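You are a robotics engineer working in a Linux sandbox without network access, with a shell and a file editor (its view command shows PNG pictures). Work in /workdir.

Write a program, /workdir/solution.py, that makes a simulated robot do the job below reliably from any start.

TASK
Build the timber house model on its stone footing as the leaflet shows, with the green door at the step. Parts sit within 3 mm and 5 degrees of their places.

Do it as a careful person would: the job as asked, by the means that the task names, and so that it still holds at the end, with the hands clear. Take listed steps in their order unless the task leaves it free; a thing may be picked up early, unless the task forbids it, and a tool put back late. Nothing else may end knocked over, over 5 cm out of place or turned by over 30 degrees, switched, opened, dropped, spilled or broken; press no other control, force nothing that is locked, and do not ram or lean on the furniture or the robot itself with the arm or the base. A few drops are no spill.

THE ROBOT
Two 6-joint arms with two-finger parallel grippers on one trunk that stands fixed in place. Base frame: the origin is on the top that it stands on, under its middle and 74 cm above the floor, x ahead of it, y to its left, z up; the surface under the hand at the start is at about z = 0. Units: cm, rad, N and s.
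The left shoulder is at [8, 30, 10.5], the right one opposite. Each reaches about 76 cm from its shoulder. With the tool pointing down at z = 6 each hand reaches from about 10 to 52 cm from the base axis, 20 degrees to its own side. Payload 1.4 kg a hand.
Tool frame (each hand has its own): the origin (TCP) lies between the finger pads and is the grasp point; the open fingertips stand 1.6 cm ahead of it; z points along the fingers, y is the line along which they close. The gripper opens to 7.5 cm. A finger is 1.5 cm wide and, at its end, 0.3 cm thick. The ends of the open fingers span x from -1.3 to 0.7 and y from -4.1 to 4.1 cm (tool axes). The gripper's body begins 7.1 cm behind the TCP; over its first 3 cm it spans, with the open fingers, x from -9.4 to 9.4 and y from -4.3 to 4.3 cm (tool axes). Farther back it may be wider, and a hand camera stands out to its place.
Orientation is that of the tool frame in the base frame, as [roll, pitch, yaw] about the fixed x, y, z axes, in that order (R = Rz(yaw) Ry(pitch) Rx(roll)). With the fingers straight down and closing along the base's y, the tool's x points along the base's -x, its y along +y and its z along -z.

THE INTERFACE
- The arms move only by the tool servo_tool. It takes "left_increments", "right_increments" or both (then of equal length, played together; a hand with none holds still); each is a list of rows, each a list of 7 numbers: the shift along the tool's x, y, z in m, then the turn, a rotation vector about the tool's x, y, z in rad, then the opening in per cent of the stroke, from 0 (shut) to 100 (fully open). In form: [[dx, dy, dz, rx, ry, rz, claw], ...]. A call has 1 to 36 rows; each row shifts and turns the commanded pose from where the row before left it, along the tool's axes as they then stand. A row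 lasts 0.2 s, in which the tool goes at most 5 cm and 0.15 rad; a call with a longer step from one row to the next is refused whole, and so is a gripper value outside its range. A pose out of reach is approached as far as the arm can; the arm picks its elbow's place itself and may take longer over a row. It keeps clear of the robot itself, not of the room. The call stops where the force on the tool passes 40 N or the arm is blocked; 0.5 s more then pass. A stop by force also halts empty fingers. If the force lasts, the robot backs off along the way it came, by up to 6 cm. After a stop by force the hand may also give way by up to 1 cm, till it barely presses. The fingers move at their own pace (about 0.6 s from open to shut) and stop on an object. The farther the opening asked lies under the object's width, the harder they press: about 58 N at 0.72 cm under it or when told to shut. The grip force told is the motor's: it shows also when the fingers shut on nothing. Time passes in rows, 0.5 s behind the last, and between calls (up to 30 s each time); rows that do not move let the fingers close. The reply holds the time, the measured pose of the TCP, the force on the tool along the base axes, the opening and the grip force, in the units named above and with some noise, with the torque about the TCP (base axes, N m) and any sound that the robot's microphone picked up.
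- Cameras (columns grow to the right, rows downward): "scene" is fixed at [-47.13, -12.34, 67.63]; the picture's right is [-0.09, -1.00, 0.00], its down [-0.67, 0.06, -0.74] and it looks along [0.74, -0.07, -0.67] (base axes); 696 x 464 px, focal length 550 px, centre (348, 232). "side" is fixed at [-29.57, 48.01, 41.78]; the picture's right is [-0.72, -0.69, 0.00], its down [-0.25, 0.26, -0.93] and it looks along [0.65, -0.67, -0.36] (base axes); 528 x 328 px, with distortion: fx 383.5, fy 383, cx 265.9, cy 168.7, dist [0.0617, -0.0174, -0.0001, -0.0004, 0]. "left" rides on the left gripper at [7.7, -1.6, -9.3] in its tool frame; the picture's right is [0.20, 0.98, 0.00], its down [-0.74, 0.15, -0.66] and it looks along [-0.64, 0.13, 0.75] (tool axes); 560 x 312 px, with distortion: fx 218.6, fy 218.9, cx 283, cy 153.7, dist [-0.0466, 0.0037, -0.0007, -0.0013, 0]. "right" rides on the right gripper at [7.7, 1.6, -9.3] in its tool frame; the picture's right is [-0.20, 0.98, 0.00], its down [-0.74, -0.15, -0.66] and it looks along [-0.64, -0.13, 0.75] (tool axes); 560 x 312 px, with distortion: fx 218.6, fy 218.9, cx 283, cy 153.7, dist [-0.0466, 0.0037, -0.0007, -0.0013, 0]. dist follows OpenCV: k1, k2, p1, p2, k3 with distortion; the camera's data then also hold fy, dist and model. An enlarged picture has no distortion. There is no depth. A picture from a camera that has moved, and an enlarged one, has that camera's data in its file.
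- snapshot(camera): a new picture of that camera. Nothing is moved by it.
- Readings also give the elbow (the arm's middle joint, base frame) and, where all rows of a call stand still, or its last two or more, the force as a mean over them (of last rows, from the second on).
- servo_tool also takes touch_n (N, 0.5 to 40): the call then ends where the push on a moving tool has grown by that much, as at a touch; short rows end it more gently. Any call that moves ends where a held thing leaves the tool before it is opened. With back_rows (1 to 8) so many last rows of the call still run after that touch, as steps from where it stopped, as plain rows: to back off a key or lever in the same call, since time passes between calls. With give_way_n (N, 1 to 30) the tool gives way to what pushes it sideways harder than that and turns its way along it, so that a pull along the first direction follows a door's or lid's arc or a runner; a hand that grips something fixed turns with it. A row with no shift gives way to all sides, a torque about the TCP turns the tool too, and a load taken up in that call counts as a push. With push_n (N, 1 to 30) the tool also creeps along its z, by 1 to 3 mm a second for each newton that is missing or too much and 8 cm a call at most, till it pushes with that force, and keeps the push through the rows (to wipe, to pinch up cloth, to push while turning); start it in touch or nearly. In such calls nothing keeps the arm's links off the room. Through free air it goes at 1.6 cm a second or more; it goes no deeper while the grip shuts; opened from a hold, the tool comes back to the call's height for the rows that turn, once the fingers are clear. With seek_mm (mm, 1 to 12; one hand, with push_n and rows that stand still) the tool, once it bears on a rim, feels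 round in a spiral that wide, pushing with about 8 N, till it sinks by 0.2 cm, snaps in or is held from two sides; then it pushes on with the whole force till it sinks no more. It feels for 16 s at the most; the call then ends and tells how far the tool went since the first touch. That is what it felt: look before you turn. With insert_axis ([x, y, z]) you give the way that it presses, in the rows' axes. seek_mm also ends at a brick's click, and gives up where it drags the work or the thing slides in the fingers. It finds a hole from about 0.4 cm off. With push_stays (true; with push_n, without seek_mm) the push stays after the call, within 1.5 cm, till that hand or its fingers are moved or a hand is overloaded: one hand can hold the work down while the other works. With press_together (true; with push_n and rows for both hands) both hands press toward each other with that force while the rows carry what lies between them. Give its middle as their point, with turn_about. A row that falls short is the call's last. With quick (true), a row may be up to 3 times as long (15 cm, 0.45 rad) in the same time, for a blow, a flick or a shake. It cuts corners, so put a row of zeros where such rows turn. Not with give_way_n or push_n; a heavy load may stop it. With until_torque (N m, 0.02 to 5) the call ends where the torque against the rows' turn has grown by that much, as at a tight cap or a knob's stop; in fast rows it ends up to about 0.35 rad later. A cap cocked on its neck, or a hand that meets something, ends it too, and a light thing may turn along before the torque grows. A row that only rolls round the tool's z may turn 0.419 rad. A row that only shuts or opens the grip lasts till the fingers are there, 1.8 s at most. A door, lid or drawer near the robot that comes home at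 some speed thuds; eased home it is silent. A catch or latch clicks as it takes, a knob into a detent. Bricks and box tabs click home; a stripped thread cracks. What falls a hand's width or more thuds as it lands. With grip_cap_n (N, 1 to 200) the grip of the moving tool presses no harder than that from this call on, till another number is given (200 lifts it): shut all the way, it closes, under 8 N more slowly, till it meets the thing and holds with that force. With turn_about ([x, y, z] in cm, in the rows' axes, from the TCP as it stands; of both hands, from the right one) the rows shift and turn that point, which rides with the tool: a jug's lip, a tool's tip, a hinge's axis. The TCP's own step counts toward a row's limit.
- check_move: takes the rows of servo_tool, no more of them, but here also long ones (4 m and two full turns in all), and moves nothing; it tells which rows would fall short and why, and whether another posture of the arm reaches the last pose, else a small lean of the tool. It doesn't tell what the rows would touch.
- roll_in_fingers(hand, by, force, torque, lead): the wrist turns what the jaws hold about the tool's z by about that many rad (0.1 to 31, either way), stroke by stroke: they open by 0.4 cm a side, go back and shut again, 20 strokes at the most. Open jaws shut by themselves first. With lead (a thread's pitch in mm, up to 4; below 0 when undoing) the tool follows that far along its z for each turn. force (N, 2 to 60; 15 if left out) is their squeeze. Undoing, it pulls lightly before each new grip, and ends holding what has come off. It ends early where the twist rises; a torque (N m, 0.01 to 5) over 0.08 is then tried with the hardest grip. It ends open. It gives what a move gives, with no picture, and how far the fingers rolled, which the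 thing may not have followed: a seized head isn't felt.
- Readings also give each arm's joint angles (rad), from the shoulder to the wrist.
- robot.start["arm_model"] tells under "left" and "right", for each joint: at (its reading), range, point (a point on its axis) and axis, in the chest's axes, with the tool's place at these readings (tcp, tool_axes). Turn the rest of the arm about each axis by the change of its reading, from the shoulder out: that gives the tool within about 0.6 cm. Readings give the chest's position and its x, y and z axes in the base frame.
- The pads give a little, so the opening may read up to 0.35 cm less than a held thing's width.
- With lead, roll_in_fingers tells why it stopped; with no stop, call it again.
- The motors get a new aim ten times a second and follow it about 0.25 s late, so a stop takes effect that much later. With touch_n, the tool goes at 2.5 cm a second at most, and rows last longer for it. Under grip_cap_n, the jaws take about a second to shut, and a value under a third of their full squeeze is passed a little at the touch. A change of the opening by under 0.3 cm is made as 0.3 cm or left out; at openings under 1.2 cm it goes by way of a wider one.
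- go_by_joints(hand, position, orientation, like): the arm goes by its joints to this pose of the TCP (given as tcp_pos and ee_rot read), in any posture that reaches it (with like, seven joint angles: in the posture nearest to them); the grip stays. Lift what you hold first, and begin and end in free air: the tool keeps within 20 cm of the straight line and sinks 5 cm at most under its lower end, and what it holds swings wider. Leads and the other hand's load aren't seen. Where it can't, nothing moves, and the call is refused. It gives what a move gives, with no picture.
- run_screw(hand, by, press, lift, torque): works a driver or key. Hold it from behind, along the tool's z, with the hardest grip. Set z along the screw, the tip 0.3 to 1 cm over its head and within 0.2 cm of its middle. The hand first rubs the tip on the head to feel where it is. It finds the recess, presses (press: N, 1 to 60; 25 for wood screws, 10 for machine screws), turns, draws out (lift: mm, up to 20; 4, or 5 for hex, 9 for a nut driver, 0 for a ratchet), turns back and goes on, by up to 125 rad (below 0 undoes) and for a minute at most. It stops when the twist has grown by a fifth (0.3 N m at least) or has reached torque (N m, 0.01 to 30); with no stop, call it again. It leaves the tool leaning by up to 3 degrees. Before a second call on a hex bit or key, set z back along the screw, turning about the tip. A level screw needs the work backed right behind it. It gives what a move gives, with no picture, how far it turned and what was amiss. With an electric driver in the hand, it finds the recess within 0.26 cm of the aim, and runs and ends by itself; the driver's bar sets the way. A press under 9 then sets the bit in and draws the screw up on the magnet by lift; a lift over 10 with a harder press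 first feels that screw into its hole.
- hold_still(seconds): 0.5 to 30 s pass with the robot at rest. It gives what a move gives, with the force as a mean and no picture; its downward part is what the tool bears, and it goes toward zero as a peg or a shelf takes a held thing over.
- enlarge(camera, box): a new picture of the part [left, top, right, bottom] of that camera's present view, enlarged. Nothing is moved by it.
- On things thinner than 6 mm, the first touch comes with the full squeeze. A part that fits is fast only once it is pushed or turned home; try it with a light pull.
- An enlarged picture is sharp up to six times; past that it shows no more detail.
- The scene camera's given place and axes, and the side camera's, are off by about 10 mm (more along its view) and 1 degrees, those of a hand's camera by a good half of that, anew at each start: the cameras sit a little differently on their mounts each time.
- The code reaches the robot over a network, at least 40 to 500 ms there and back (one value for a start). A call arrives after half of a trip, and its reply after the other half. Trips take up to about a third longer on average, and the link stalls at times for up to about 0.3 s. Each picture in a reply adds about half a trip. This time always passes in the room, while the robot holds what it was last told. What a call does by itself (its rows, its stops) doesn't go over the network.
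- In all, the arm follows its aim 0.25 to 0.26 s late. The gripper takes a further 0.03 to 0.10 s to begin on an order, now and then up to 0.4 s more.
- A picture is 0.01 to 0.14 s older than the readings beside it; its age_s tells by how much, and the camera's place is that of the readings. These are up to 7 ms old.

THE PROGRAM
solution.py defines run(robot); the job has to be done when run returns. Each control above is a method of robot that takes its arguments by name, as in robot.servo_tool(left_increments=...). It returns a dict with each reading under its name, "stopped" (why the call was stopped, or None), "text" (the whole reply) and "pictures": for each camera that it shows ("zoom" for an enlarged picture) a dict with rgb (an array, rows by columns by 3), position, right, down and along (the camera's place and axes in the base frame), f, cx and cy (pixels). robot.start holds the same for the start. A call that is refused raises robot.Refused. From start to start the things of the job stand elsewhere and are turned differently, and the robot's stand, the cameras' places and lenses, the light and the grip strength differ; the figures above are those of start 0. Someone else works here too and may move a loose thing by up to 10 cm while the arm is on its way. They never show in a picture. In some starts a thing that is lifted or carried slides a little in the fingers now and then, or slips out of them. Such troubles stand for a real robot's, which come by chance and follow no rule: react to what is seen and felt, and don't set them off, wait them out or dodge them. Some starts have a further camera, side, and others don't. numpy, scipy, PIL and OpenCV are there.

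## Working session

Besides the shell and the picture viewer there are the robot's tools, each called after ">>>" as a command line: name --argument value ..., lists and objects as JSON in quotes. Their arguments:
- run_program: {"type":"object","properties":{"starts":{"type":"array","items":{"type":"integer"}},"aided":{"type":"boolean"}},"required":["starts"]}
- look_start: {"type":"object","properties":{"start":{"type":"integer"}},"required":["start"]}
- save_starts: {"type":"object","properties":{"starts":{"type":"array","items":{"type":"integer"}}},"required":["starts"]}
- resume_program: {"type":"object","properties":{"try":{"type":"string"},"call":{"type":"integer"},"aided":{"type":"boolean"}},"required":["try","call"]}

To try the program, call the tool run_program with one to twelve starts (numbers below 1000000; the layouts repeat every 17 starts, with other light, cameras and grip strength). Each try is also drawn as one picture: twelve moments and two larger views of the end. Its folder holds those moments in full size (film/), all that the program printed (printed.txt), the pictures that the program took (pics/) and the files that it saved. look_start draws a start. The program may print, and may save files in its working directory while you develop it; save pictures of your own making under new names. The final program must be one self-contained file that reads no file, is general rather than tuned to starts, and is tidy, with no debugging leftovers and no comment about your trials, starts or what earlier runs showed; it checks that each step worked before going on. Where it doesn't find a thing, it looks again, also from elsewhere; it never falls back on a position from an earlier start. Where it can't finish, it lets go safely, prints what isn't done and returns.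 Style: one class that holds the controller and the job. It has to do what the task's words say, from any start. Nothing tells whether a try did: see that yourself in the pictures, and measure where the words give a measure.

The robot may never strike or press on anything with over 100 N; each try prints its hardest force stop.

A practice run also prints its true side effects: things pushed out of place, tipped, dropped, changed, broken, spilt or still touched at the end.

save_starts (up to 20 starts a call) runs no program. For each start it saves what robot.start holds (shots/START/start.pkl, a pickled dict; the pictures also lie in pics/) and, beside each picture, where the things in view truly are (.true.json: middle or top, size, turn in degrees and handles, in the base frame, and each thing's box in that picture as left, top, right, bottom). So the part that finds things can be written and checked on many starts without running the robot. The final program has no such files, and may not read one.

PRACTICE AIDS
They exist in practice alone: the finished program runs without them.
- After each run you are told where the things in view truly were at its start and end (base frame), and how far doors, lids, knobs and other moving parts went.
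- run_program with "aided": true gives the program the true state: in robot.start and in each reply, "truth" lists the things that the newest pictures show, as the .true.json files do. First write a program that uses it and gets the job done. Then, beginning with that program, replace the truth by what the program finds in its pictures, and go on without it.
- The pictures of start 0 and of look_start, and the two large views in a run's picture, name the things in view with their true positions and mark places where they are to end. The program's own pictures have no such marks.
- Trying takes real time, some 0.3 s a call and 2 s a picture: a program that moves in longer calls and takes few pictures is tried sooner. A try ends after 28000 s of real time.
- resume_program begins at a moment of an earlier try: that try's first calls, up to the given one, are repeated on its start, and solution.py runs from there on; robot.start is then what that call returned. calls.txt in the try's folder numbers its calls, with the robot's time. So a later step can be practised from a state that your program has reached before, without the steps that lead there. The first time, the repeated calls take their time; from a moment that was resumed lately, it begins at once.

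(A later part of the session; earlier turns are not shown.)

>>> run_program --starts '[137,138,139,141,143,145,149,150,151,152,153,168]'

```text
start 137: the program ran to its end; ended at 1332 s after 1013 calls; force stops 0; side effects: none; picture: runs/039_start137/film.png
truly, at the start (base frame, cm): stone footing middle [39.0, 16.9, 1.3], turned -84.0 degrees; corner post middle [19.9, 22.0, 4.9], turned -87.0 degrees; corner post middle [16.4, 36.2, 4.9], turned -14.0 degrees; corner post middle [23.6, 40.5, 4.9], turned -120.0 degrees; corner post middle [28.9, 56.3, 4.9], turned 4.0 degrees; window wall middle [35.9, 37.7, 3.9], turned -25.0 degrees; end wall middle [33.6, 32.7, 3.9], turned -25.0 degrees; end wall middle [38.2, 42.7, 3.9], turned -25.0 degrees; door wall middle [40.6, 47.7, 3.9], turned -25.0 degrees; wall plate middle [13.9, 3.0, 0.5], turned -104.0 degrees; wall plate middle [21.9, -12.1, 0.5], turned -90.0 degrees; gable middle [37.8, 0.1, 2.3], turned -90.0 degrees; gable middle [37.3, -6.6, 2.3], turned -115.0 degrees; ridge beam middle [29.5, -8.0, 2.6], turned -90.0 degrees; roof middle [44.4, -20.6, 3.2], turned -88.0 degrees; chimney middle [26.6, -24.2, 1.5], turned -78.0 degrees
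truly, at the end (base frame, cm): stone footing middle [39.0, 16.9, 1.3], turned -84.0 degrees; corner post middle [34.4, 22.5, 5.7], turned -84.0 degrees; corner post middle [35.7, 10.5, 5.7], turned 7.0 degrees; corner post middle [43.7, 11.3, 5.7], turned 96.0 degrees; corner post middle [42.4, 23.3, 5.7], turned -174.0 degrees; window wall middle [43.1, 17.4, 5.3], turned -84.0 degrees; end wall middle [39.7, 11.0, 5.3], turned 6.0 degrees; end wall middle [38.4, 22.9, 5.3], turned 6.0 degrees; door wall middle [35.0, 16.5, 5.3], turned -84.0 degrees; wall plate middle [43.1, 17.3, 9.1], turned 96.0 degrees; wall plate middle [35.1, 16.5, 9.1], turned -84.0 degrees; gable middle [38.5, 22.8, 11.9], turned -84.0 degrees; gable middle [39.7, 10.9, 11.9], turned -84.0 degrees; ridge beam middle [39.1, 16.9, 15.0], turned -84.0 degrees; roof middle [39.1, 16.9, 13.0], turned -84.0 degrees; chimney middle [39.0, 16.9, 17.7], turned 6.0 degrees
The house is built. END troubles 3 call 1013 clock 1332 cpu 370

start 138: the program ran to its end; ended at 1604 s after 907 calls; force stops 0; side effects: none; picture: runs/039_start138/film.png
truly, at the start (base frame, cm): stone footing middle [33.0, 16.0, 1.3], turned -82.0 degrees; corner post middle [22.2, 29.7, 4.9], turned -108.0 degrees; corner post middle [16.7, 28.9, 4.9], turned 38.0 degrees; corner post middle [17.4, 39.3, 4.9], turned -73.0 degrees; corner post middle [20.2, 48.8, 4.9], turned -23.0 degrees; window wall middle [39.9, 42.8, 3.9], turned 6.0 degrees; end wall middle [40.6, 37.3, 3.9], turned 6.0 degrees; end wall middle [39.3, 48.3, 3.9], turned 6.0 degrees; door wall middle [38.7, 53.7, 3.9], turned 6.0 degrees; wall plate middle [12.5, 5.4, 0.5], turned -95.0 degrees; wall plate middle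 [19.2, -2.4, 0.5], turned -88.0 degrees; gable middle [40.8, -0.4, 2.3], turned -87.0 degrees; gable middle [41.4, -6.6, 2.3], turned -89.0 degrees; ridge beam middle [31.5, -12.8, 2.6], turned -77.0 degrees; roof middle [49.6, -20.4, 3.2], turned -123.0 degrees; chimney middle [35.1, -26.0, 1.5], turned -111.0 degrees
truly, at the end (base frame, cm): stone footing middle [33.0, 16.0, 1.3], turned -82.0 degrees; corner post middle [37.8, 10.6, 5.7], turned 98.0 degrees; corner post middle [28.2, 21.4, 5.7], turned -82.0 degrees; corner post middle [36.2, 22.5, 5.7], turned -172.0 degrees; corner post middle [29.9, 9.5, 5.7], turned 7.0 degrees; window wall middle [36.9, 16.6, 5.3], turned -82.0 degrees; end wall middle [32.2, 22.0, 5.3], turned 8.0 degrees; end wall middle [33.8, 10.0, 5.3], turned 8.0 degrees; door wall middle [29.1, 15.5, 5.3], turned -82.0 degrees; wall plate middle [37.0, 16.5, 9.1], turned 97.0 degrees; gable middle [32.2, 22.0, 11.9], turned -83.0 degrees; gable middle [33.8, 10.1, 11.9], turned -83.0 degrees; ridge beam middle [33.0, 16.1, 15.0], turned -83.0 degrees; roof middle [33.0, 16.1, 13.0], turned -83.0 degrees; chimney middle [33.0, 16.1, 17.7], turned -83.0 degrees; wall holder middle [39.6, 45.5, 1.1], turned -83.0 degrees
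The house is built. END troubles 0 call 907 clock 1603 cpu 326

start 139: the program ran to its end; ended at 1203 s after 965 calls; force stops 0; side effects: none; picture: runs/039_start139/film.png
truly, at the start (base frame, cm): stone footing middle [35.0, 16.6, 1.3], turned -105.0 degrees; corner post middle [21.8, 31.1, 4.9], turned -75.0 degrees; corner post middle [25.2, 37.7, 4.9], turned -28.0 degrees; corner post middle [19.0, 46.4, 4.9], turned -94.0 degrees; corner post middle [21.9, 50.6, 4.9], turned -1.0 degrees; window wall middle [34.6, 38.4, 3.9], turned -7.0 degrees; end wall middle [33.9, 32.9, 3.9], turned -7.0 degrees; end wall middle [35.2, 43.9, 3.9], turned -7.0 degrees; door wall middle [35.8, 49.3, 3.9], turned -7.0 degrees; wall plate middle [9.1, 5.7, 0.5], turned -85.0 degrees; wall plate middle [16.8, -3.2, 0.5], turned -92.0 degrees; gable middle [39.4, -2.2, 2.3], turned -83.0 degrees; gable middle [41.4, -8.7, 2.3], turned -99.0 degrees; ridge beam middle [28.6, -7.8, 2.6], turned -94.0 degrees; roof middle [41.6, -24.7, 3.2], turned -112.0 degrees; chimney middle [23.7, -13.4, 1.5], turned -56.0 degrees
truly, at the end (base frame, cm): stone footing middle [35.0, 16.6, 1.3], turned -105.0 degrees; corner post middle [32.7, 23.5, 5.7], turned -104.0 degrees; corner post middle [29.6, 11.9, 5.7], turned -15.0 degrees; corner post middle [40.5, 21.4, 5.7], turned 164.0 degrees; corner post middle [37.3, 9.8, 5.7], turned 74.0 degrees; window wall middle [38.9, 15.6, 5.3], turned -105.0 degrees; end wall middle [36.6, 22.5, 5.3], turned -15.0 degrees; end wall middle [33.4, 10.9, 5.3], turned -15.0 degrees; door wall middle [31.2, 17.6, 5.3], turned -105.0 degrees; wall plate middle [31.1, 17.7, 9.1], turned 75.0 degrees; wall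 plate middle [38.9, 15.6, 9.1], turned -105.0 degrees; gable middle [36.6, 22.4, 11.9], turned -105.0 degrees; gable middle [33.4, 10.9, 11.9], turned -105.0 degrees; ridge beam middle [35.0, 16.6, 15.0], turned -105.0 degrees; roof middle [35.0, 16.7, 13.0], turned -105.0 degrees; chimney middle [35.0, 16.6, 17.7], turned -15.0 degrees
The house is built. END troubles 1 call 965 clock 1203 cpu 331

start 141: the program ran to its end; ended at 1341 s after 920 calls; force stops 0; side effects: none; picture: runs/039_start141/film.png
truly, at the start (base frame, cm): stone footing middle [35.6, 12.7, 1.3], turned -93.0 degrees; corner post middle [20.6, 30.3, 4.9], turned -70.0 degrees; corner post middle [35.2, 26.2, 4.9], turned 18.0 degrees; corner post middle [26.2, 39.1, 4.9], turned -106.0 degrees; corner post middle [27.9, 56.0, 4.9], turned 17.0 degrees; window wall middle [37.8, 41.6, 3.9], turned -8.0 degrees; end wall middle [37.1, 36.1, 3.9], turned -8.0 degrees; end wall middle [38.5, 47.0, 3.9], turned -8.0 degrees; door wall middle [39.3, 52.5, 3.9], turned -8.0 degrees; wall plate middle [20.1, 5.9, 0.5], turned -93.0 degrees; wall plate middle [24.7, -8.0, 0.5], turned -90.0 degrees; gable middle [38.8, -1.6, 2.3], turned -99.0 degrees; gable middle [40.5, -6.5, 2.3], turned -90.0 degrees; ridge beam middle [28.8, -9.8, 2.6], turned -84.0 degrees; roof middle [48.9, -20.4, 3.2], turned -102.0 degrees; chimney middle [28.4, -22.3, 1.5], turned -79.0 degrees
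truly, at the end (base frame, cm): stone footing middle [35.6, 12.7, 1.3], turned -93.0 degrees; corner post middle [32.0, 18.9, 5.7], turned -93.0 degrees; corner post middle [39.3, 6.4, 5.7], turned 86.0 degrees; corner post middle [40.0, 18.4, 5.7], turned 177.0 degrees; corner post middle [31.3, 6.9, 5.7], turned -4.0 degrees; window wall middle [39.7, 12.5, 5.3], turned -93.0 degrees; end wall middle [36.1, 18.7, 5.3], turned -4.0 degrees; end wall middle [35.3, 6.6, 5.3], turned -4.0 degrees; door wall middle [31.7, 12.9, 5.3], turned -93.0 degrees; wall plate middle [31.6, 12.9, 9.1], turned 86.0 degrees; wall plate middle [39.6, 12.4, 9.1], turned -94.0 degrees; gable middle [36.0, 18.7, 11.9], turned -94.0 degrees; gable middle [35.2, 6.7, 11.9], turned -94.0 degrees; ridge beam middle [35.6, 12.7, 15.0], turned -93.0 degrees; roof middle [35.6, 12.8, 13.0], turned -94.0 degrees; chimney middle [35.6, 12.7, 17.7], turned -3.0 degrees
The house is built. END troubles 0 call 920 clock 1341 cpu 350

start 143: the program ran to its end; ended at 1411 s after 904 calls; force stops 0; side effects: none; picture: runs/039_start143/film.png
truly, at the start (base frame, cm): stone footing middle [33.9, 15.8, 1.3], turned -86.0 degrees; corner post middle [19.5, 28.4, 4.9], turned -54.0 degrees; corner post middle [29.3, 43.5, 4.9], turned -26.0 degrees; corner post middle [20.9, 41.5, 4.9], turned -93.0 degrees; corner post middle [26.1, 54.1, 4.9], turned 8.0 degrees; window wall middle [38.8, 42.7, 3.9], turned 4.0 degrees; end wall middle [39.1, 37.2, 3.9], turned 4.0 degrees; end wall middle [38.4, 48.2, 3.9], turned 4.0 degrees; door wall middle [38.0, 53.7, 3.9], turned 4.0 degrees; wall plate middle [19.7, -0.2, 0.5], turned -90.0 degrees; wall plate middle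 [24.4, -7.2, 0.5], turned -89.0 degrees; gable middle [41.2, -0.6, 2.3], turned -95.0 degrees; gable middle [41.1, -6.7, 2.3], turned -86.0 degrees; ridge beam middle [31.0, -9.5, 2.6], turned -83.0 degrees; roof middle [44.8, -21.5, 3.2], turned -73.0 degrees; chimney middle [30.2, -26.3, 1.5], turned -75.0 degrees
truly, at the end (base frame, cm): stone footing middle [33.9, 15.8, 1.3], turned -86.0 degrees; corner post middle [37.5, 22.1, 5.7], turned -176.0 degrees; corner post middle [29.5, 21.6, 5.7], turned -86.0 degrees; corner post middle [38.3, 10.1, 5.7], turned 94.0 degrees; corner post middle [30.3, 9.6, 5.7], turned 4.0 degrees; window wall middle [38.0, 16.1, 5.3], turned -86.0 degrees; end wall middle [33.5, 21.8, 5.3], turned 3.0 degrees; end wall middle [34.3, 9.8, 5.3], turned 3.0 degrees; door wall middle [29.9, 15.5, 5.3], turned -86.0 degrees; wall plate middle [37.9, 16.1, 9.1], turned 94.0 degrees; wall plate middle [29.8, 15.6, 9.1], turned -86.0 degrees; gable middle [34.3, 9.9, 11.9], turned -86.0 degrees; gable middle [33.5, 21.8, 11.9], turned -87.0 degrees; ridge beam middle [33.9, 15.9, 15.0], turned -86.0 degrees; roof middle [33.9, 15.8, 13.0], turned -86.0 degrees; chimney middle [33.9, 15.8, 17.7], turned -86.0 degrees
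The house is built. END troubles 0 call 904 clock 1411 cpu 310

start 145: the program ran to its end; ended at 1325 s after 883 calls; force stops 0; side effects: none; picture: runs/039_start145/film.png
truly, at the start (base frame, cm): stone footing middle [35.6, 14.9, 1.3], turned -67.0 degrees; corner post middle [14.5, 21.9, 4.9], turned -68.0 degrees; corner post middle [28.5, 30.8, 4.9], turned -6.0 degrees; corner post middle [18.7, 36.5, 4.9], turned -128.0 degrees; corner post middle [28.1, 51.6, 4.9], turned -23.0 degrees; window wall middle [36.3, 42.9, 3.9], turned -6.0 degrees; end wall middle [35.7, 37.4, 3.9], turned -6.0 degrees; end wall middle [36.9, 48.3, 3.9], turned -6.0 degrees; door wall middle [37.5, 53.8, 3.9], turned -6.0 degrees; wall plate middle [18.3, -0.7, 0.5], turned -78.0 degrees; wall plate middle [24.4, -7.1, 0.5], turned -96.0 degrees; gable middle [41.3, -1.3, 2.3], turned -103.0 degrees; gable middle [37.5, -7.0, 2.3], turned -91.0 degrees; ridge beam middle [29.5, -8.0, 2.6], turned -90.0 degrees; roof middle [50.3, -23.9, 3.2], turned -112.0 degrees; chimney middle [30.4, -23.7, 1.5], turned -129.0 degrees
truly, at the end (base frame, cm): stone footing middle [35.6, 14.9, 1.3], turned -67.0 degrees; corner post middle [29.6, 18.9, 5.7], turned -67.0 degrees; corner post middle [34.3, 7.9, 5.7], turned 24.0 degrees; corner post middle [41.7, 11.0, 5.7], turned 113.0 degrees; corner post middle [36.9, 22.0, 5.7], turned -157.0 degrees; window wall middle [39.3, 16.6, 5.3], turned -66.0 degrees; end wall middle [33.3, 20.4, 5.3], turned 23.0 degrees; end wall middle [38.0, 9.5, 5.3], turned 23.0 degrees; door wall middle [31.9, 13.4, 5.3], turned -67.0 degrees; wall plate middle [31.9, 13.3, 9.1], turned -67.0 degrees; wall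 plate middle [39.3, 16.5, 9.1], turned -67.0 degrees; gable middle [37.9, 9.5, 11.9], turned -67.0 degrees; gable middle [33.2, 20.4, 11.9], turned -67.0 degrees; ridge beam middle [35.6, 15.0, 15.0], turned -67.0 degrees; roof middle [35.5, 15.0, 13.0], turned -67.0 degrees; chimney middle [35.5, 15.0, 17.7], turned -157.0 degrees
The house is built. END troubles 0 call 883 clock 1325 cpu 346

start 149: the program ran to its end; ended at 1412 s after 986 calls; force stops 0; side effects: none; picture: runs/039_start149/film.png
truly, at the start (base frame, cm): stone footing middle [37.9, 17.7, 1.3], turned -98.0 degrees; corner post middle [23.1, 25.1, 4.9], turned -96.0 degrees; corner post middle [20.8, 31.6, 4.9], turned -15.0 degrees; corner post middle [27.4, 46.5, 4.9], turned -97.0 degrees; corner post middle [20.8, 38.2, 4.9], turned -10.0 degrees; window wall middle [39.1, 42.2, 3.9], turned -2.0 degrees; end wall middle [38.9, 36.7, 3.9], turned -2.0 degrees; end wall middle [39.3, 47.7, 3.9], turned -2.0 degrees; door wall middle [39.5, 53.2, 3.9], turned -2.0 degrees; wall plate middle [18.3, -13.1, 0.5], turned -89.0 degrees; wall plate middle [26.3, -6.4, 0.5], turned -82.0 degrees; gable middle [40.9, -0.2, 2.3], turned -84.0 degrees; gable middle [39.0, -6.0, 2.3], turned -105.0 degrees; ridge beam middle [30.7, -4.7, 2.6], turned -90.0 degrees; roof middle [45.7, -20.5, 3.2], turned -87.0 degrees; chimney middle [32.7, -25.9, 1.5], turned -124.0 degrees
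truly, at the end (base frame, cm): stone footing middle [37.9, 17.7, 1.3], turned -98.0 degrees; corner post middle [41.1, 11.1, 5.7], turned 82.0 degrees; corner post middle [34.8, 24.1, 5.7], turned -98.0 degrees; corner post middle [42.7, 23.0, 5.7], turned 172.0 degrees; corner post middle [33.1, 12.3, 5.7], turned -8.0 degrees; window wall middle [41.9, 17.1, 5.3], turned -98.0 degrees; end wall middle [37.2, 11.6, 5.3], turned -8.0 degrees; end wall middle [38.8, 23.5, 5.3], turned -8.0 degrees; door wall middle [33.9, 18.2, 5.3], turned -98.0 degrees; wall plate middle [34.0, 18.2, 9.1], turned -98.0 degrees; wall plate middle [41.9, 17.1, 9.1], turned -98.0 degrees; gable middle [38.8, 23.6, 11.9], turned -98.0 degrees; gable middle [37.1, 11.7, 11.9], turned -98.0 degrees; ridge beam middle [37.9, 17.7, 15.0], turned -98.0 degrees; roof middle [37.9, 17.7, 13.0], turned -98.0 degrees; chimney middle [37.9, 17.7, 17.7], turned -98.0 degrees
The house is built. END troubles 1 call 986 clock 1412 cpu 326

start 150: the program ran to its end; ended at 1212 s after 923 calls; force stops 0; side effects: none; picture: runs/039_start150/film.png
truly, at the start (base frame, cm): stone footing middle [30.2, -13.0, 1.3], turned -36.0 degrees; corner post middle [12.1, -19.0, 4.9], turned -56.0 degrees; corner post middle [2.4, -9.2, 4.9], turned 13.0 degrees; corner post middle [1.1, -17.6, 4.9], turned -6.0 degrees; corner post middle [-2.0, -12.1, 4.9], turned 65.0 degrees; window wall middle [11.9, 4.6, 3.9], turned 38.0 degrees; end wall middle [15.4, 0.3, 3.9], turned 38.0 degrees; end wall middle [8.5, 8.9, 3.9], turned 38.0 degrees; door wall middle [5.1, 13.2, 3.9], turned 38.0 degrees; wall plate middle [26.5, -46.3, 0.5], turned -10.0 degrees; wall plate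 middle [29.3, -34.2, 0.5], turned -34.0 degrees; gable middle [42.9, -22.4, 2.3], turned -58.0 degrees; gable middle [48.7, -28.7, 2.3], turned -48.0 degrees; ridge beam middle [42.9, -36.8, 2.6], turned -45.0 degrees; roof middle [66.8, -29.8, 3.2], turned -49.0 degrees; chimney middle [56.5, -46.3, 1.5], turned -81.0 degrees
truly, at the end (base frame, cm): stone footing middle [30.2, -13.0, 1.3], turned -36.0 degrees; corner post middle [27.8, -6.3, 5.7], turned -126.0 degrees; corner post middle [37.5, -13.3, 5.7], turned 144.0 degrees; corner post middle [23.0, -12.8, 5.7], turned -36.0 degrees; corner post middle [32.7, -19.8, 5.7], turned 54.0 degrees; window wall middle [32.6, -9.7, 5.3], turned 144.0 degrees; end wall middle [35.0, -16.6, 5.3], turned 54.0 degrees; end wall middle [25.5, -9.5, 5.3], turned 54.0 degrees; door wall middle [27.9, -16.3, 5.3], turned -36.0 degrees; wall plate middle [32.6, -9.7, 9.1], turned 144.0 degrees; wall plate middle [27.9, -16.3, 9.1], turned 144.0 degrees; gable middle [35.1, -16.5, 11.9], turned -36.0 degrees; gable middle [25.4, -9.5, 11.9], turned -36.0 degrees; ridge beam middle [30.2, -13.0, 15.0], turned -36.0 degrees; roof middle [30.3, -13.0, 13.0], turned -36.0 degrees; chimney middle [30.2, -13.0, 17.7], turned -36.0 degrees
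The house is built. END troubles 1 call 923 clock 1212 cpu 352

start 151: the program ran to its end; ended at 1327 s after 994 calls; force stops 0; side effects: none; picture: runs/039_start151/film.png
truly, at the start (base frame, cm): stone footing middle [40.3, -2.6, 1.3], turned -90.0 degrees; corner post middle [21.6, 13.8, 4.9], turned -104.0 degrees; corner post middle [22.9, 18.8, 4.9], turned 31.0 degrees; corner post middle [13.1, 18.6, 4.9], turned -112.0 degrees; corner post middle [18.9, 32.2, 4.9], turned 7.0 degrees; window wall middle [40.9, 20.2, 3.9], turned -13.0 degrees; end wall middle [39.7, 14.9, 3.9], turned -13.0 degrees; end wall middle [42.2, 25.6, 3.9], turned -13.0 degrees; door wall middle [43.5, 30.9, 3.9], turned -13.0 degrees; wall plate middle [20.0, -18.7, 0.5], turned -97.0 degrees; wall plate middle [24.7, -28.0, 0.5], turned -90.0 degrees; gable middle [39.3, -21.8, 2.3], turned -81.0 degrees; gable middle [39.1, -28.2, 2.3], turned -94.0 degrees; ridge beam middle [30.0, -26.1, 2.6], turned -88.0 degrees; roof middle [45.1, -41.4, 3.2], turned -78.0 degrees; chimney middle [30.9, -38.2, 1.5], turned -111.0 degrees
truly, at the end (base frame, cm): stone footing middle [40.3, -2.6, 1.3], turned -90.0 degrees; corner post middle [36.3, -8.6, 5.7], turned 0.0 degrees; corner post middle [44.3, -8.6, 5.7], turned 90.0 degrees; corner post middle [44.2, 3.4, 5.7], turned -179.0 degrees; corner post middle [36.2, 3.4, 5.7], turned -89.0 degrees; window wall middle [44.3, -2.6, 5.3], turned -89.0 degrees; end wall middle [40.3, -8.6, 5.3], turned -180.0 degrees; end wall middle [40.3, 3.4, 5.3], turned 0.0 degrees; door wall middle [36.3, -2.6, 5.3], turned -90.0 degrees; wall plate middle [44.3, -2.5, 9.1], turned 90.0 degrees;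 wall plate middle [36.3, -2.7, 9.1], turned -90.0 degrees; gable middle [40.3, 3.4, 11.9], turned -90.0 degrees; gable middle [40.3, -8.5, 11.9], turned -90.0 degrees; ridge beam middle [40.3, -2.5, 15.0], turned -90.0 degrees; roof middle [40.3, -2.5, 13.0], turned 90.0 degrees; chimney middle [40.3, -2.5, 17.7], turned -180.0 degrees
The house is built. END troubles 0 call 994 clock 1327 cpu 469

start 152: the program ran to its end; ended at 1343 s after 906 calls; force stops 0; side effects: none; picture: runs/039_start152/film.png
truly, at the start (base frame, cm): stone footing middle [36.0, 14.1, 1.3], turned -83.0 degrees; corner post middle [29.5, 30.2, 4.9], turned -60.0 degrees; corner post middle [24.2, 30.7, 4.9], turned 15.0 degrees; corner post middle [19.2, 40.4, 4.9], turned -62.0 degrees; corner post middle [18.5, 53.1, 4.9], turned 9.0 degrees; window wall middle [41.1, 39.9, 3.9], turned 9.0 degrees; end wall middle [42.0, 34.4, 3.9], turned 9.0 degrees; end wall middle [40.3, 45.3, 3.9], turned 9.0 degrees; door wall middle [39.5, 50.7, 3.9], turned 9.0 degrees; wall plate middle [15.0, -7.0, 0.5], turned -72.0 degrees; wall plate middle [23.8, -7.1, 0.5], turned -88.0 degrees; gable middle [41.0, -1.9, 2.3], turned -91.0 degrees; gable middle [38.0, -8.0, 2.3], turned -79.0 degrees; ridge beam middle [28.9, -6.3, 2.6], turned -88.0 degrees; roof middle [43.2, -22.6, 3.2], turned -76.0 degrees; chimney middle [23.9, -18.5, 1.5], turned -113.0 degrees
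truly, at the end (base frame, cm): stone footing middle [36.0, 14.1, 1.3], turned -83.0 degrees; corner post middle [39.3, 20.6, 5.7], turned -173.0 degrees; corner post middle [31.4, 19.6, 5.7], turned -84.0 degrees; corner post middle [40.7, 8.6, 5.7], turned 97.0 degrees; corner post middle [32.7, 7.7, 5.7], turned 6.0 degrees; window wall middle [40.0, 14.6, 5.3], turned -84.0 degrees; end wall middle [35.4, 20.1, 5.3], turned 6.0 degrees; end wall middle [36.7, 8.1, 5.3], turned 6.0 degrees; door wall middle [32.1, 13.6, 5.3], turned -84.0 degrees; wall plate middle [32.1, 13.7, 9.1], turned -84.0 degrees; wall plate middle [40.0, 14.6, 9.1], turned -84.0 degrees; gable middle [35.4, 20.1, 11.9], turned -84.0 degrees; gable middle [36.7, 8.1, 11.9], turned -84.0 degrees; ridge beam middle [36.1, 14.1, 15.0], turned -84.0 degrees; roof middle [36.0, 14.1, 13.0], turned -84.0 degrees; chimney middle [36.0, 14.1, 17.7], turned 6.0 degrees
The house is built. END troubles 0 call 906 clock 1343 cpu 329

start 153: the program ran to its end; ended at 1938 s after 1247 calls; force stops 0; side effects: none; picture: runs/039_start153/film.png
truly, at the start (base frame, cm): stone footing middle [26.8, -14.1, 1.3], turned -40.0 degrees; corner post middle [10.8, -15.2, 4.9], turned -28.0 degrees; corner post middle [-7.4, -19.5, 1.0], turned -59.0 degrees; corner post middle [7.3, -8.6, 4.9], turned -19.0 degrees; corner post middle [-8.7, -7.5, 4.9], turned 81.0 degrees; window wall middle [10.4, 6.6, 3.9], turned 48.0 degrees; end wall middle [14.5, 3.0, 3.9], turned 48.0 degrees; end wall middle [6.3, 10.3, 3.9], turned 48.0 degrees; door wall middle [2.2, 13.9, 3.9], turned 48.0 degrees; wall plate middle [28.9, -37.5, 0.5], turned -29.0 degrees; wall plate middle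 [21.3, -38.1, 0.5], turned -46.0 degrees; gable middle [43.3, -21.4, 2.3], turned -50.0 degrees; gable middle [48.3, -27.3, 2.3], turned -39.0 degrees; ridge beam middle [40.3, -34.9, 2.6], turned -48.0 degrees; roof middle [67.1, -28.9, 3.2], turned -39.0 degrees; chimney middle [44.1, -47.4, 1.5], turned -79.0 degrees
truly, at the end (base frame, cm): stone footing middle [26.8, -14.1, 1.3], turned -40.0 degrees; corner post middle [24.8, -7.1, 5.7], turned -130.0 degrees; corner post middle [28.8, -21.0, 5.7], turned 50.0 degrees; corner post middle [34.0, -14.9, 5.7], turned 140.0 degrees; corner post middle [19.6, -13.3, 5.7], turned -40.0 degrees; window wall middle [29.5, -11.0, 5.3], turned 140.0 degrees; end wall middle [31.4, -17.9, 5.3], turned 50.0 degrees; end wall middle [22.3, -10.2, 5.3], turned 50.0 degrees; door wall middle [24.2, -17.1, 5.3], turned -40.0 degrees; wall plate middle [24.2, -17.1, 9.1], turned 140.0 degrees; wall plate middle [29.4, -10.9, 9.1], turned 140.0 degrees; gable middle [22.2, -10.2, 11.9], turned -40.0 degrees; gable middle [31.4, -17.9, 11.9], turned -40.0 degrees; ridge beam middle [26.8, -14.0, 15.0], turned -40.0 degrees; roof middle [26.8, -14.0, 13.0], turned -40.0 degrees; chimney middle [26.8, -14.0, 17.7], turned -40.0 degrees
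The house is built. END troubles 1 call 1247 clock 1938 cpu 583

start 168: the program ran to its end; ended at 1552 s after 1067 calls; force stops 0; side effects: none; picture: runs/039_start168/film.png
truly, at the start (base frame, cm): stone footing middle [40.3, -2.6, 1.3], turned -90.0 degrees; corner post middle [21.6, 13.8, 4.9], turned -104.0 degrees; corner post middle [22.9, 18.8, 4.9], turned 31.0 degrees; corner post middle [13.1, 18.6, 4.9], turned -112.0 degrees; corner post middle [18.9, 32.2, 4.9], turned 7.0 degrees; window wall middle [40.9, 20.2, 3.9], turned -13.0 degrees; end wall middle [39.7, 14.9, 3.9], turned -13.0 degrees; end wall middle [42.2, 25.6, 3.9], turned -13.0 degrees; door wall middle [43.5, 30.9, 3.9], turned -13.0 degrees; wall plate middle [20.0, -18.7, 0.5], turned -97.0 degrees; wall plate middle [24.7, -28.0, 0.5], turned -90.0 degrees; gable middle [39.3, -21.8, 2.3], turned -81.0 degrees; gable middle [39.1, -28.2, 2.3], turned -94.0 degrees; ridge beam middle [30.0, -26.1, 2.6], turned -88.0 degrees; roof middle [45.1, -41.4, 3.2], turned -78.0 degrees; chimney middle [30.9, -38.2, 1.5], turned -111.0 degrees
truly, at the end (base frame, cm): stone footing middle [40.3, -2.6, 1.3], turned -90.0 degrees; corner post middle [36.3, -8.7, 5.7], turned 0.0 degrees; corner post middle [44.3, -8.6, 5.7], turned 90.0 degrees; corner post middle [44.2, 3.4, 5.7], turned -179.0 degrees; corner post middle [36.2, 3.3, 5.7], turned -90.0 degrees; window wall middle [44.3, -2.6, 5.3], turned -90.0 degrees; end wall middle [40.3, -8.7, 5.3], turned -180.0 degrees; end wall middle [40.3, 3.4, 5.3], turned 0.0 degrees; door wall middle [36.3, -2.7, 5.3], turned -90.0 degrees; wall plate middle [44.3, -2.6, 9.1], turned 90.0 degrees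; wall plate middle [36.3, -2.6, 9.1], turned -90.0 degrees; gable middle [40.2, 3.4, 11.9], turned -90.0 degrees; gable middle [40.3, -8.6, 11.9], turned -90.0 degrees; ridge beam middle [40.3, -2.6, 15.0], turned -90.0 degrees; roof middle [40.2, -2.6, 13.0], turned 90.0 degrees; chimney middle [40.3, -2.6, 17.7], turned 1.0 degrees
The house is built. END troubles 2 call 1067 clock 1552 cpu 495
```

```bash
cd /workdir; for r in runs/039_*; do echo "== $r"; grep -E "^TROUBLE|^REVIEW|   ->|thud|CHECK" $r/log.txt | cut -c1-130; grep -E "^PLAN" $r/log.txt | awk '{w=0; for(i=1;i<=NF;i++) if($i=="left"||$i=="right") w=$(i+1); if (w<0) print}' | cut -c1-110; done
```

```text
== runs/039_start137
TROUBLE the post does not go in
   CHECK 29 left hand would fall short: row 19, 20 (row 19: joint 4 at its end (1 is at the shoulder); short by 1.7 cm and 0.122 r
   CHECK 29 left hand would fall short: row 18 (row 18: joint 4 at its end (1 is at the shoulder); short by 1.7 cm and 0.105 rad; 
   CHECK 30 left hand would fall short: row 22 (row 22: joint 4 at its end (1 is at the shoulder); short by 0.7 cm and 0.035 rad; 
TROUBLE the left arm has no free way
TROUBLE the plate is not gripped
REVIEW plate [ 21.8 -12.6   0. ]
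   -> True [23.7 -4.7 -0. ] [-0. -0.  1.]
== runs/039_start138
== runs/039_start139
   CHECK 19 left hand would fall short: row 4, 5, 6, 7, 8, 9 (row 4: joint 4 at its end (1 is at the shoulder); short by 1.0 cm an
   CHECK 19 left hand would fall short: row 5, 6, 7, 8, 9 (row 5: joint 4 at its end (1 is at the shoulder); short by 1.0 cm and 0
TROUBLE the gable has slid in the fingers
== runs/039_start141
== runs/039_start143
== runs/039_start145
== runs/039_start149
TROUBLE the window wall is not where it was
REVIEW window wall [41.2 17.   2. ]
   -> True [41.2 17.   2. ] [ 0.01 -0.    1.  ]
REVIEW post [40.3 11.1  0.8]
   -> True [40.3 11.   0.9] [0. 0. 1.]
REVIEW post [42.  22.9  0.8]
   -> True [42.  22.9  0.9] [ 0. -0.  1.]
== runs/039_start150
TROUBLE the roof is not where it was
REVIEW roof [ 65.9 -30.    0. ]
   -> True [ 66.1 -30.    0. ] [-0.  0.  1.]
REVIEW chimney [ 55.3 -46.5   0. ]
   -> True [ 55.6 -46.5   0. ] [ 0. -0.  1.]
PLAN 2 roof pick right -3.4 [ 65.8 -30.    0. ] direct 
PLAN 2 roof pick right -6.7 [ 66.1 -30.    0. ] direct 
== runs/039_start151
PLAN 9 end wall place left -13.2 [40.2 15.1  4. ] [17.  0.  0.] 
== runs/039_start152
== runs/039_start153
TROUBLE the right arm was stopped: it fell short
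REVIEW leaflet [48.6  0.9  0. ]
   -> True [32.4 15.8  0. ] [0. 0. 1.]
PLAN 13 post place right -0.2 [-12.7 -12.1  12.2] direct 
PLAN 12 post pick right -2.9 [ -3.3 -16.7   1. ] [20. 13.  1.] 
PLAN 12 post place right -5.8 [ -3.5 -16.5   4.3] [ 51. -41.   1.] 
PLAN 12 post place right -0.7 [ 49.9 -41.4   3.4] [ 40. -44.   0.] 
PLAN 2 roof pick right -3.3 [ 66.9 -28.4  -0. ] [ 45. -30.   0.] 
PLAN 2 roof place right -4.1 [ 46.8 -11.7  13.6] [ 39. -32.   0.] 
== runs/039_start168
TROUBLE the post does not go in
   SOUND ['heard: thud']
TROUBLE the right arm was stopped: stopped in row 12 (right hand): the held thing left the tool; the commanded pose is now the mea
REVIEW chimney [ 42.3 -27.8  15.3]
   -> True [ 45.5 -49.9   1.1] [-0. -1.  0.]
PLAN 9 end wall place left -13.2 [39.8 15.3  4.1] [14. -8.  0.] 
```

View /workdir/runs/039_start153/film.png

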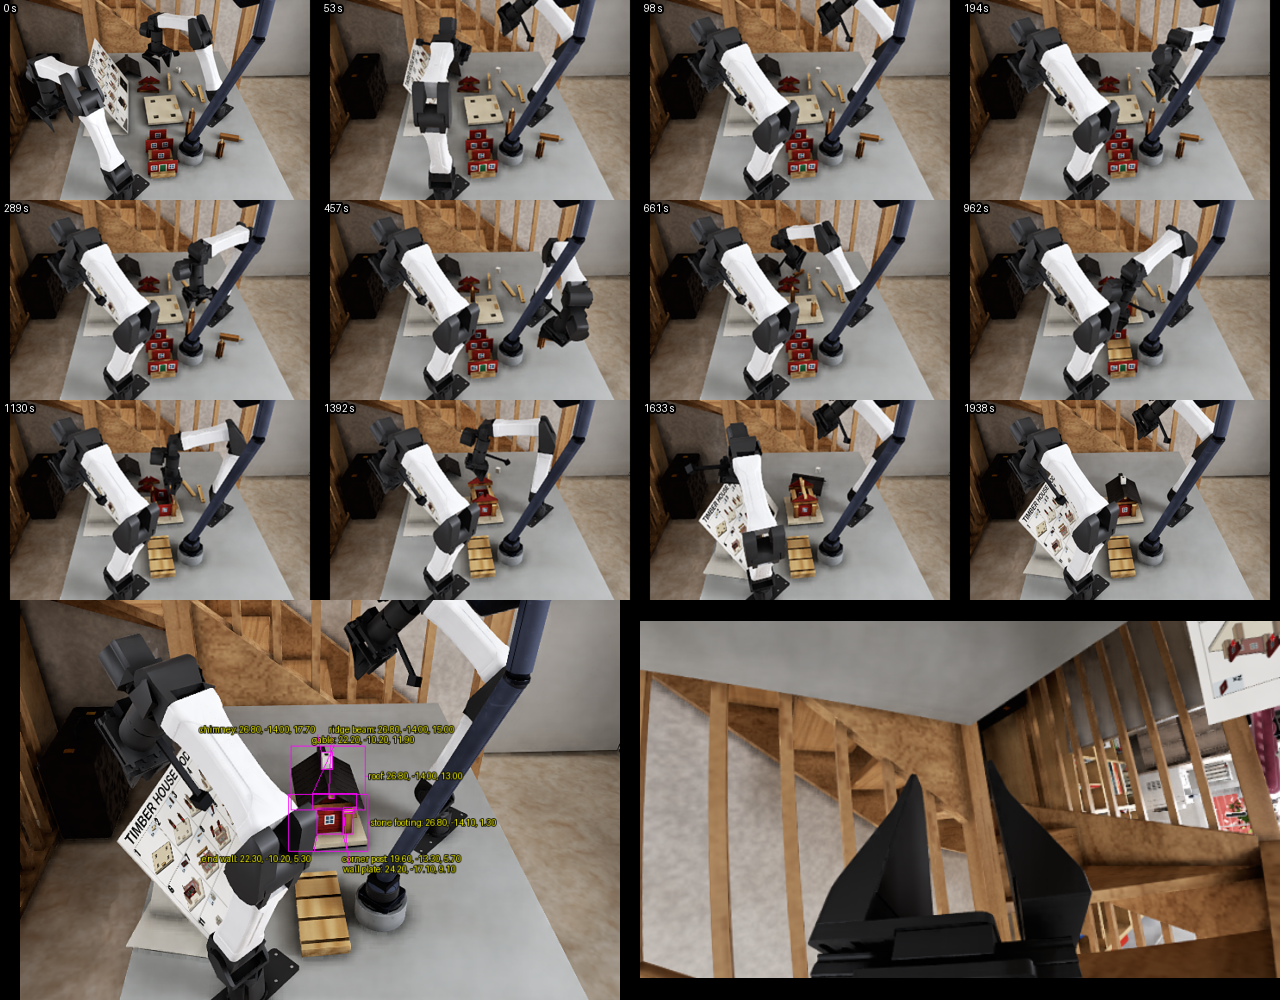

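```bash
cd /workdir; grep -n -E "leaflet|^PLAN|^TROUBLE|short|=== call|FOUND" runs/039_start153/log.txt | cut -c1-230 | head -70; ls runs/039_start153/film
```

```text
13:leaflet [(0.31, [47.3, -0.6]), (0.17, [-7.5, -46.5]), (0.16, [-16.3, -36.1]), (0.16, [-10.4, 6.8]), (0.09, [32.5, -61.3]), (0.09, [45.8, -58.3]), (0.09, [26.6, -52.4]), (0.08, [31.0, -40.6])]
66:FOUND [('footing', [26.6, -13.7]), ('roof', [67.0, -28.4]), ('plate', [21.2, -37.7]), ('plate', [28.8, -37.2]), ('ridge beam', [40.1, -34.5]), ('leaflet', [48.6, 0.8]), ('rack', [8.2, 8.8]), ('door wall', [2.0, 14.3]), ('end wa
67:=== call 116 clock 257 cpu 106
68:PLAN 15 post pick right 4.0 [ 10.7 -14.9  -0. ] direct 
80:=== call 132 clock 297 cpu 122
81:PLAN 15 post place right 3.9 [ 10.5 -14.9   6.4] direct 
94:=== call 165 clock 328 cpu 127
95:PLAN 14 post pick right 3.8 [ 7.2 -8.2  0. ] direct 
107:=== call 183 clock 363 cpu 137
108:PLAN 14 post place right 3.9 [ 7.1 -8.4  6.3] direct 
121:=== call 214 clock 393 cpu 141
122:PLAN 13 post pick right 2.8 [-8.9 -7.1  0. ] direct 
134:=== call 232 clock 445 cpu 161
135:PLAN 13 post place right 2.8 [-8.7 -7.3  5.2] direct 
136:   REACH ['right hand out of reach, approached as far as the arm can: row 5 (row 5: joint 4 at its end (1 is at the shoulder); short by 2.6 cm and 0.105 rad)']
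137:   short [ 2.5  -0.04  1.57  1.53  0.05 -0.58] [ 0.89  0.17  1.76  1.47 -0.01  0.08]
138:TROUBLE the right arm was stopped: it fell short
139:=== call 235 clock 460 cpu 172
140:PLAN 13 post place right -0.2 [-12.7 -12.1  12.2] direct 
153:=== call 270 clock 523 cpu 202
154:PLAN 12 post pick right -2.9 [ -3.3 -16.7   1. ] [20. 13.  1.] 
166:=== call 288 clock 565 cpu 217
167:PLAN 12 post place right -5.8 [ -3.5 -16.5   4.3] [ 51. -41.   1.] 
181:=== call 318 clock 632 cpu 283
182:PLAN 12 post pick right 2.9 [ 50.4 -41.4   1. ] [ 40. -44.   0.] 
194:=== call 339 clock 681 cpu 299
195:PLAN 12 post place right -0.7 [ 49.9 -41.4   3.4] [ 40. -44.   0.] 
206:=== call 366 clock 726 cpu 317
207:PLAN 12 post pick right 8.0 [ 40.1 -43.8   0. ] direct 
219:=== call 385 clock 763 cpu 325
220:PLAN 12 post place right 3.9 [ 39.8 -43.6   5.8] direct 
233:=== call 418 clock 796 cpu 332
234:PLAN 11 window wall pick left 7.5 [10.2  7.   0.6] direct 
246:=== call 435 clock 819 cpu 336
247:PLAN 11 window wall place left 3.6 [10.2  7.1  4.3] direct 
264:=== call 479 clock 861 cpu 347
265:PLAN 10 end wall pick left 6.8 [ 6.1 10.7  0.6] direct 
277:=== call 496 clock 888 cpu 355
278:PLAN 10 end wall place left 3.0 [ 6.1 10.7  4.4] direct 
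295:=== call 540 clock 930 cpu 365
296:PLAN 9 end wall pick right 7.5 [14.3  3.3  0.6] direct 
308:=== call 561 clock 968 cpu 369
309:PLAN 9 end wall place right 3.6 [14.3  3.3  4. ] direct 
332:=== call 616 clock 1025 cpu 383
333:PLAN 8 door wall pick right 7.0 [ 2.  14.3  0.6] direct 
345:=== call 639 clock 1062 cpu 387
346:PLAN 8 door wall place right 3.2 [ 1.8 14.5  5.9] direct 
369:=== call 695 clock 1119 cpu 401
370:PLAN 7 plate pick right 7.6 [ 21.2 -37.7   0. ] direct 
382:=== call 716 clock 1157 cpu 406
383:PLAN 7 plate place right 3.6 [ 20.7 -37.4   2.9] direct 
396:=== call 751 clock 1200 cpu 415
397:PLAN 6 plate pick right 7.9 [ 28.8 -37.1  -0. ] direct 
409:=== call 771 clock 1236 cpu 419
410:PLAN 6 plate place right 3.8 [ 28.4 -36.9   2.7] direct 
423:=== call 806 clock 1278 cpu 428
424:PLAN 5 gable pick right 7.5 [ 43.1 -21.   -0. ] direct 
436:=== call 825 clock 1308 cpu 432
437:PLAN 5 gable place right 3.2 [ 42.8 -20.9   2.8] direct 
453:=== call 865 clock 1350 cpu 441
454:PLAN 4 gable pick right 7.4 [ 48.2 -26.9  -0. ] direct 
466:=== call 886 clock 1387 cpu 445
467:PLAN 4 gable place right 3.6 [ 47.7 -26.8   2.7] direct 
480:=== call 922 clock 1425 cpu 452
481:PLAN 3 ridge beam pick right 6.9 [ 40.1 -34.4  -0. ] direct 
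493:=== call 941 clock 1457 cpu 456
494:PLAN 3 ridge beam place right 2.9 [ 39.6 -34.3   5.1] direct 
507:=== call 975 clock 1492 cpu 462
508:PLAN 2 roof pick right -3.3 [ 66.9 -28.4  -0. ] [ 45. -30.   0.] 
519:   doubt [('leaflet', 9, 0.05), ('roof', 58, 0.64)]
00_0s.png
01_53s.png
02_98s.png
03_194s.png
04_289s.png
05_457s.png
06_661s.png
07_962s.png
08_1130s.png
09_1392s.png
10_1633s.png
11_1938s.png
```

```bash
cd /workdir; sed -n 507,580p runs/039_start153/log.txt | grep -v steered | cut -c1-170; cat > /tmp/v.py <<'E'
import cv2,numpy as np
R='/workdir/runs/039_start153/film/'
ims=[cv2.resize(cv2.imread(R+n),(630,405)) for n in ('00_0s.png','08_1130s.png','09_1392s.png','10_1633s.png')]
cv2.imwrite('/workdir/v/a.png',np.vstack([np.hstack(ims[:2]),np.hstack(ims[2:])]))
E
python3 /tmp/v.py
```

```text
=== call 975 clock 1492 cpu 462
PLAN 2 roof pick right -3.3 [ 66.9 -28.4  -0. ] [ 45. -30.   0.] 
   approach 1.7 [0. 0. 0.] True
      [d172 c983] 
   hover 17.2 0.61
      [d173 c984] 
   hover 11.9 0.6
      [d174 c989] 
   hover 15.6 0.97
   picked -0.34 1.76 [-0.67  0.55  0.51]
   doubt [('leaflet', 9, 0.05), ('roof', 58, 0.64)]
      [d175] 
   follow 11.0 (np.float64(11.4), array([-0.08,  0.  ,  0.04,  0.01,  0.  , -0.  ]))
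      [d176 c996] 
=== call 998 clock 1542 cpu 477
PLAN 2 roof place right -4.1 [ 46.8 -11.7  13.6] [ 39. -32.   0.] 
   doubt [('leaflet', 4, -0.42)]
      [d177 c1004] 
      [d178 c1008] 
   misfit [1.12 1.37 2.75] 89.6 0.94 [ 0.7  0.1 -1.3]
      [d179 c1015] 
   misfit [ 0.02 -0.01  0.33] 66.6 0.96 [-0.4 -0.6  1.4]
      [d180 c1020] 
   misfit [ 0.03 -0.02  0.22] 71.0 0.93 [-0.4  0.7  4.2]
      [d181 c1026] 
   released [-0.01  0.   -0.    0.   -0.    0.  ] 82.4 0.95
=== call 1026 clock 1579 cpu 489
REVIEW leaflet [48.6  0.9  0. ]
   study leaflet 2 [] 0.0
leaflet [(0.17, [39.0, 6.2])]
       [39.   6.2  0. ] (-1.2, [(4.1, 0.17)])
       [40.1  2.4  0. ] (-2.8, [(9.0, 0.13)])
       [43.3  6.3  0. ] (0.0, [(0.0, 0.0)])
       [42.7 -0.2  0. ] (-2.6, [(10.8, 0.21)])
       [46.5  3.1  0. ] (-0.6, [(31.2, 0.43)])
       [44.8 -3.2  0. ] (-4.2, [(19.8, 0.24)])
       [49.1 -0.7  0. ] (-5.5, [(19.5, 0.16)])
       [33.8  6.1  0. ] (-1.2, [(3.8, 0.13)])
       [35.5 10.8  0. ] (-7.6, [(25.8, 0.15)])
       [46.3 -6.5  0. ] (0.0, [(10.8, 0.45)])
       [51.  -4.8  0. ] (-2.9, [(8.7, 0.11)])
       [30.2  7.   0. ] (-4.7, [(17.3, 0.18)])
       [31.1 11.9  0. ] (-4.8, [(18.9, 0.2)])
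       [ 47.3 -10.    0. ] (1.0, [(13.9, 0.52)])
       [52.2 -9.1  0. ] (-3.3, [(13.9, 0.21)])
       [26.6  7.3  0. ] (-3.7, [(15.2, 0.21)])
       [26.6 12.3  0. ] (-8.4, [(26.2, 0.13)])
       [ 47.6 -13.7   0. ] (-3.9, [(14.6, 0.18)])
       [ 52.6 -13.7   0. ] (-3.3, [(12.6, 0.19)])
       [22.9  7.   0. ] (-2.9, [(16.8, 0.28)])
       [22.1 11.9  0. ] (-2.5, [(18.0, 0.31)])
       [ 47.3 -17.3   0. ] (-4.5, [(15.2, 0.15)])
       [ 52.2 -18.2   0. ] (-5.5, [(18.5, 0.16)])
       [19.4  6.1  0. ] (-2.3, [(18.1, 0.32)])
       [17.7 10.7  0. ] (3.0, [(19.6, 0.61)])
          (2.2, [(21.3, 0.55)])
       [ 46.3 -20.8   0. ] (-4.2, [(11.5, 0.09)])
       [ 51.  -22.6   0. ] (-3.3, [(10.8, 0.15)])
       [16.1  4.5  0. ] (0.5, [(9.6, 0.5)])
       [13.6  8.8  0. ] (0.7, [(9.9, 0.52)])
       [ 44.8 -24.2   0. ] (-4.0, [(9.2, 0.02)])
       [ 49.1 -26.7   0. ] (0.0, [(0.0, 0.0)])
       [13.1  2.4  0. ] (1.5, [(4.5, 0.78)])
          (2.1, [(3.8, 1.0)])
       [9.9 6.2 0. ] (0.5, [(3.8, 0.59)])
       [ 42.7 -27.2   0. ] (-2.6, [(7.5, 0.1)])
       [ 46.5 -30.4   0. ] (0.0, [(0.0, 0.0)])
       [10.5 -0.2  0. ] (-0.3, [(3.9, 0.38)])
       [6.7 3.  0. ] (0.0, [(0.0, 0.0)])
   study leaflet 4 [] 0.55
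leaflet [(0.2, [28.1, 18.3])]
```

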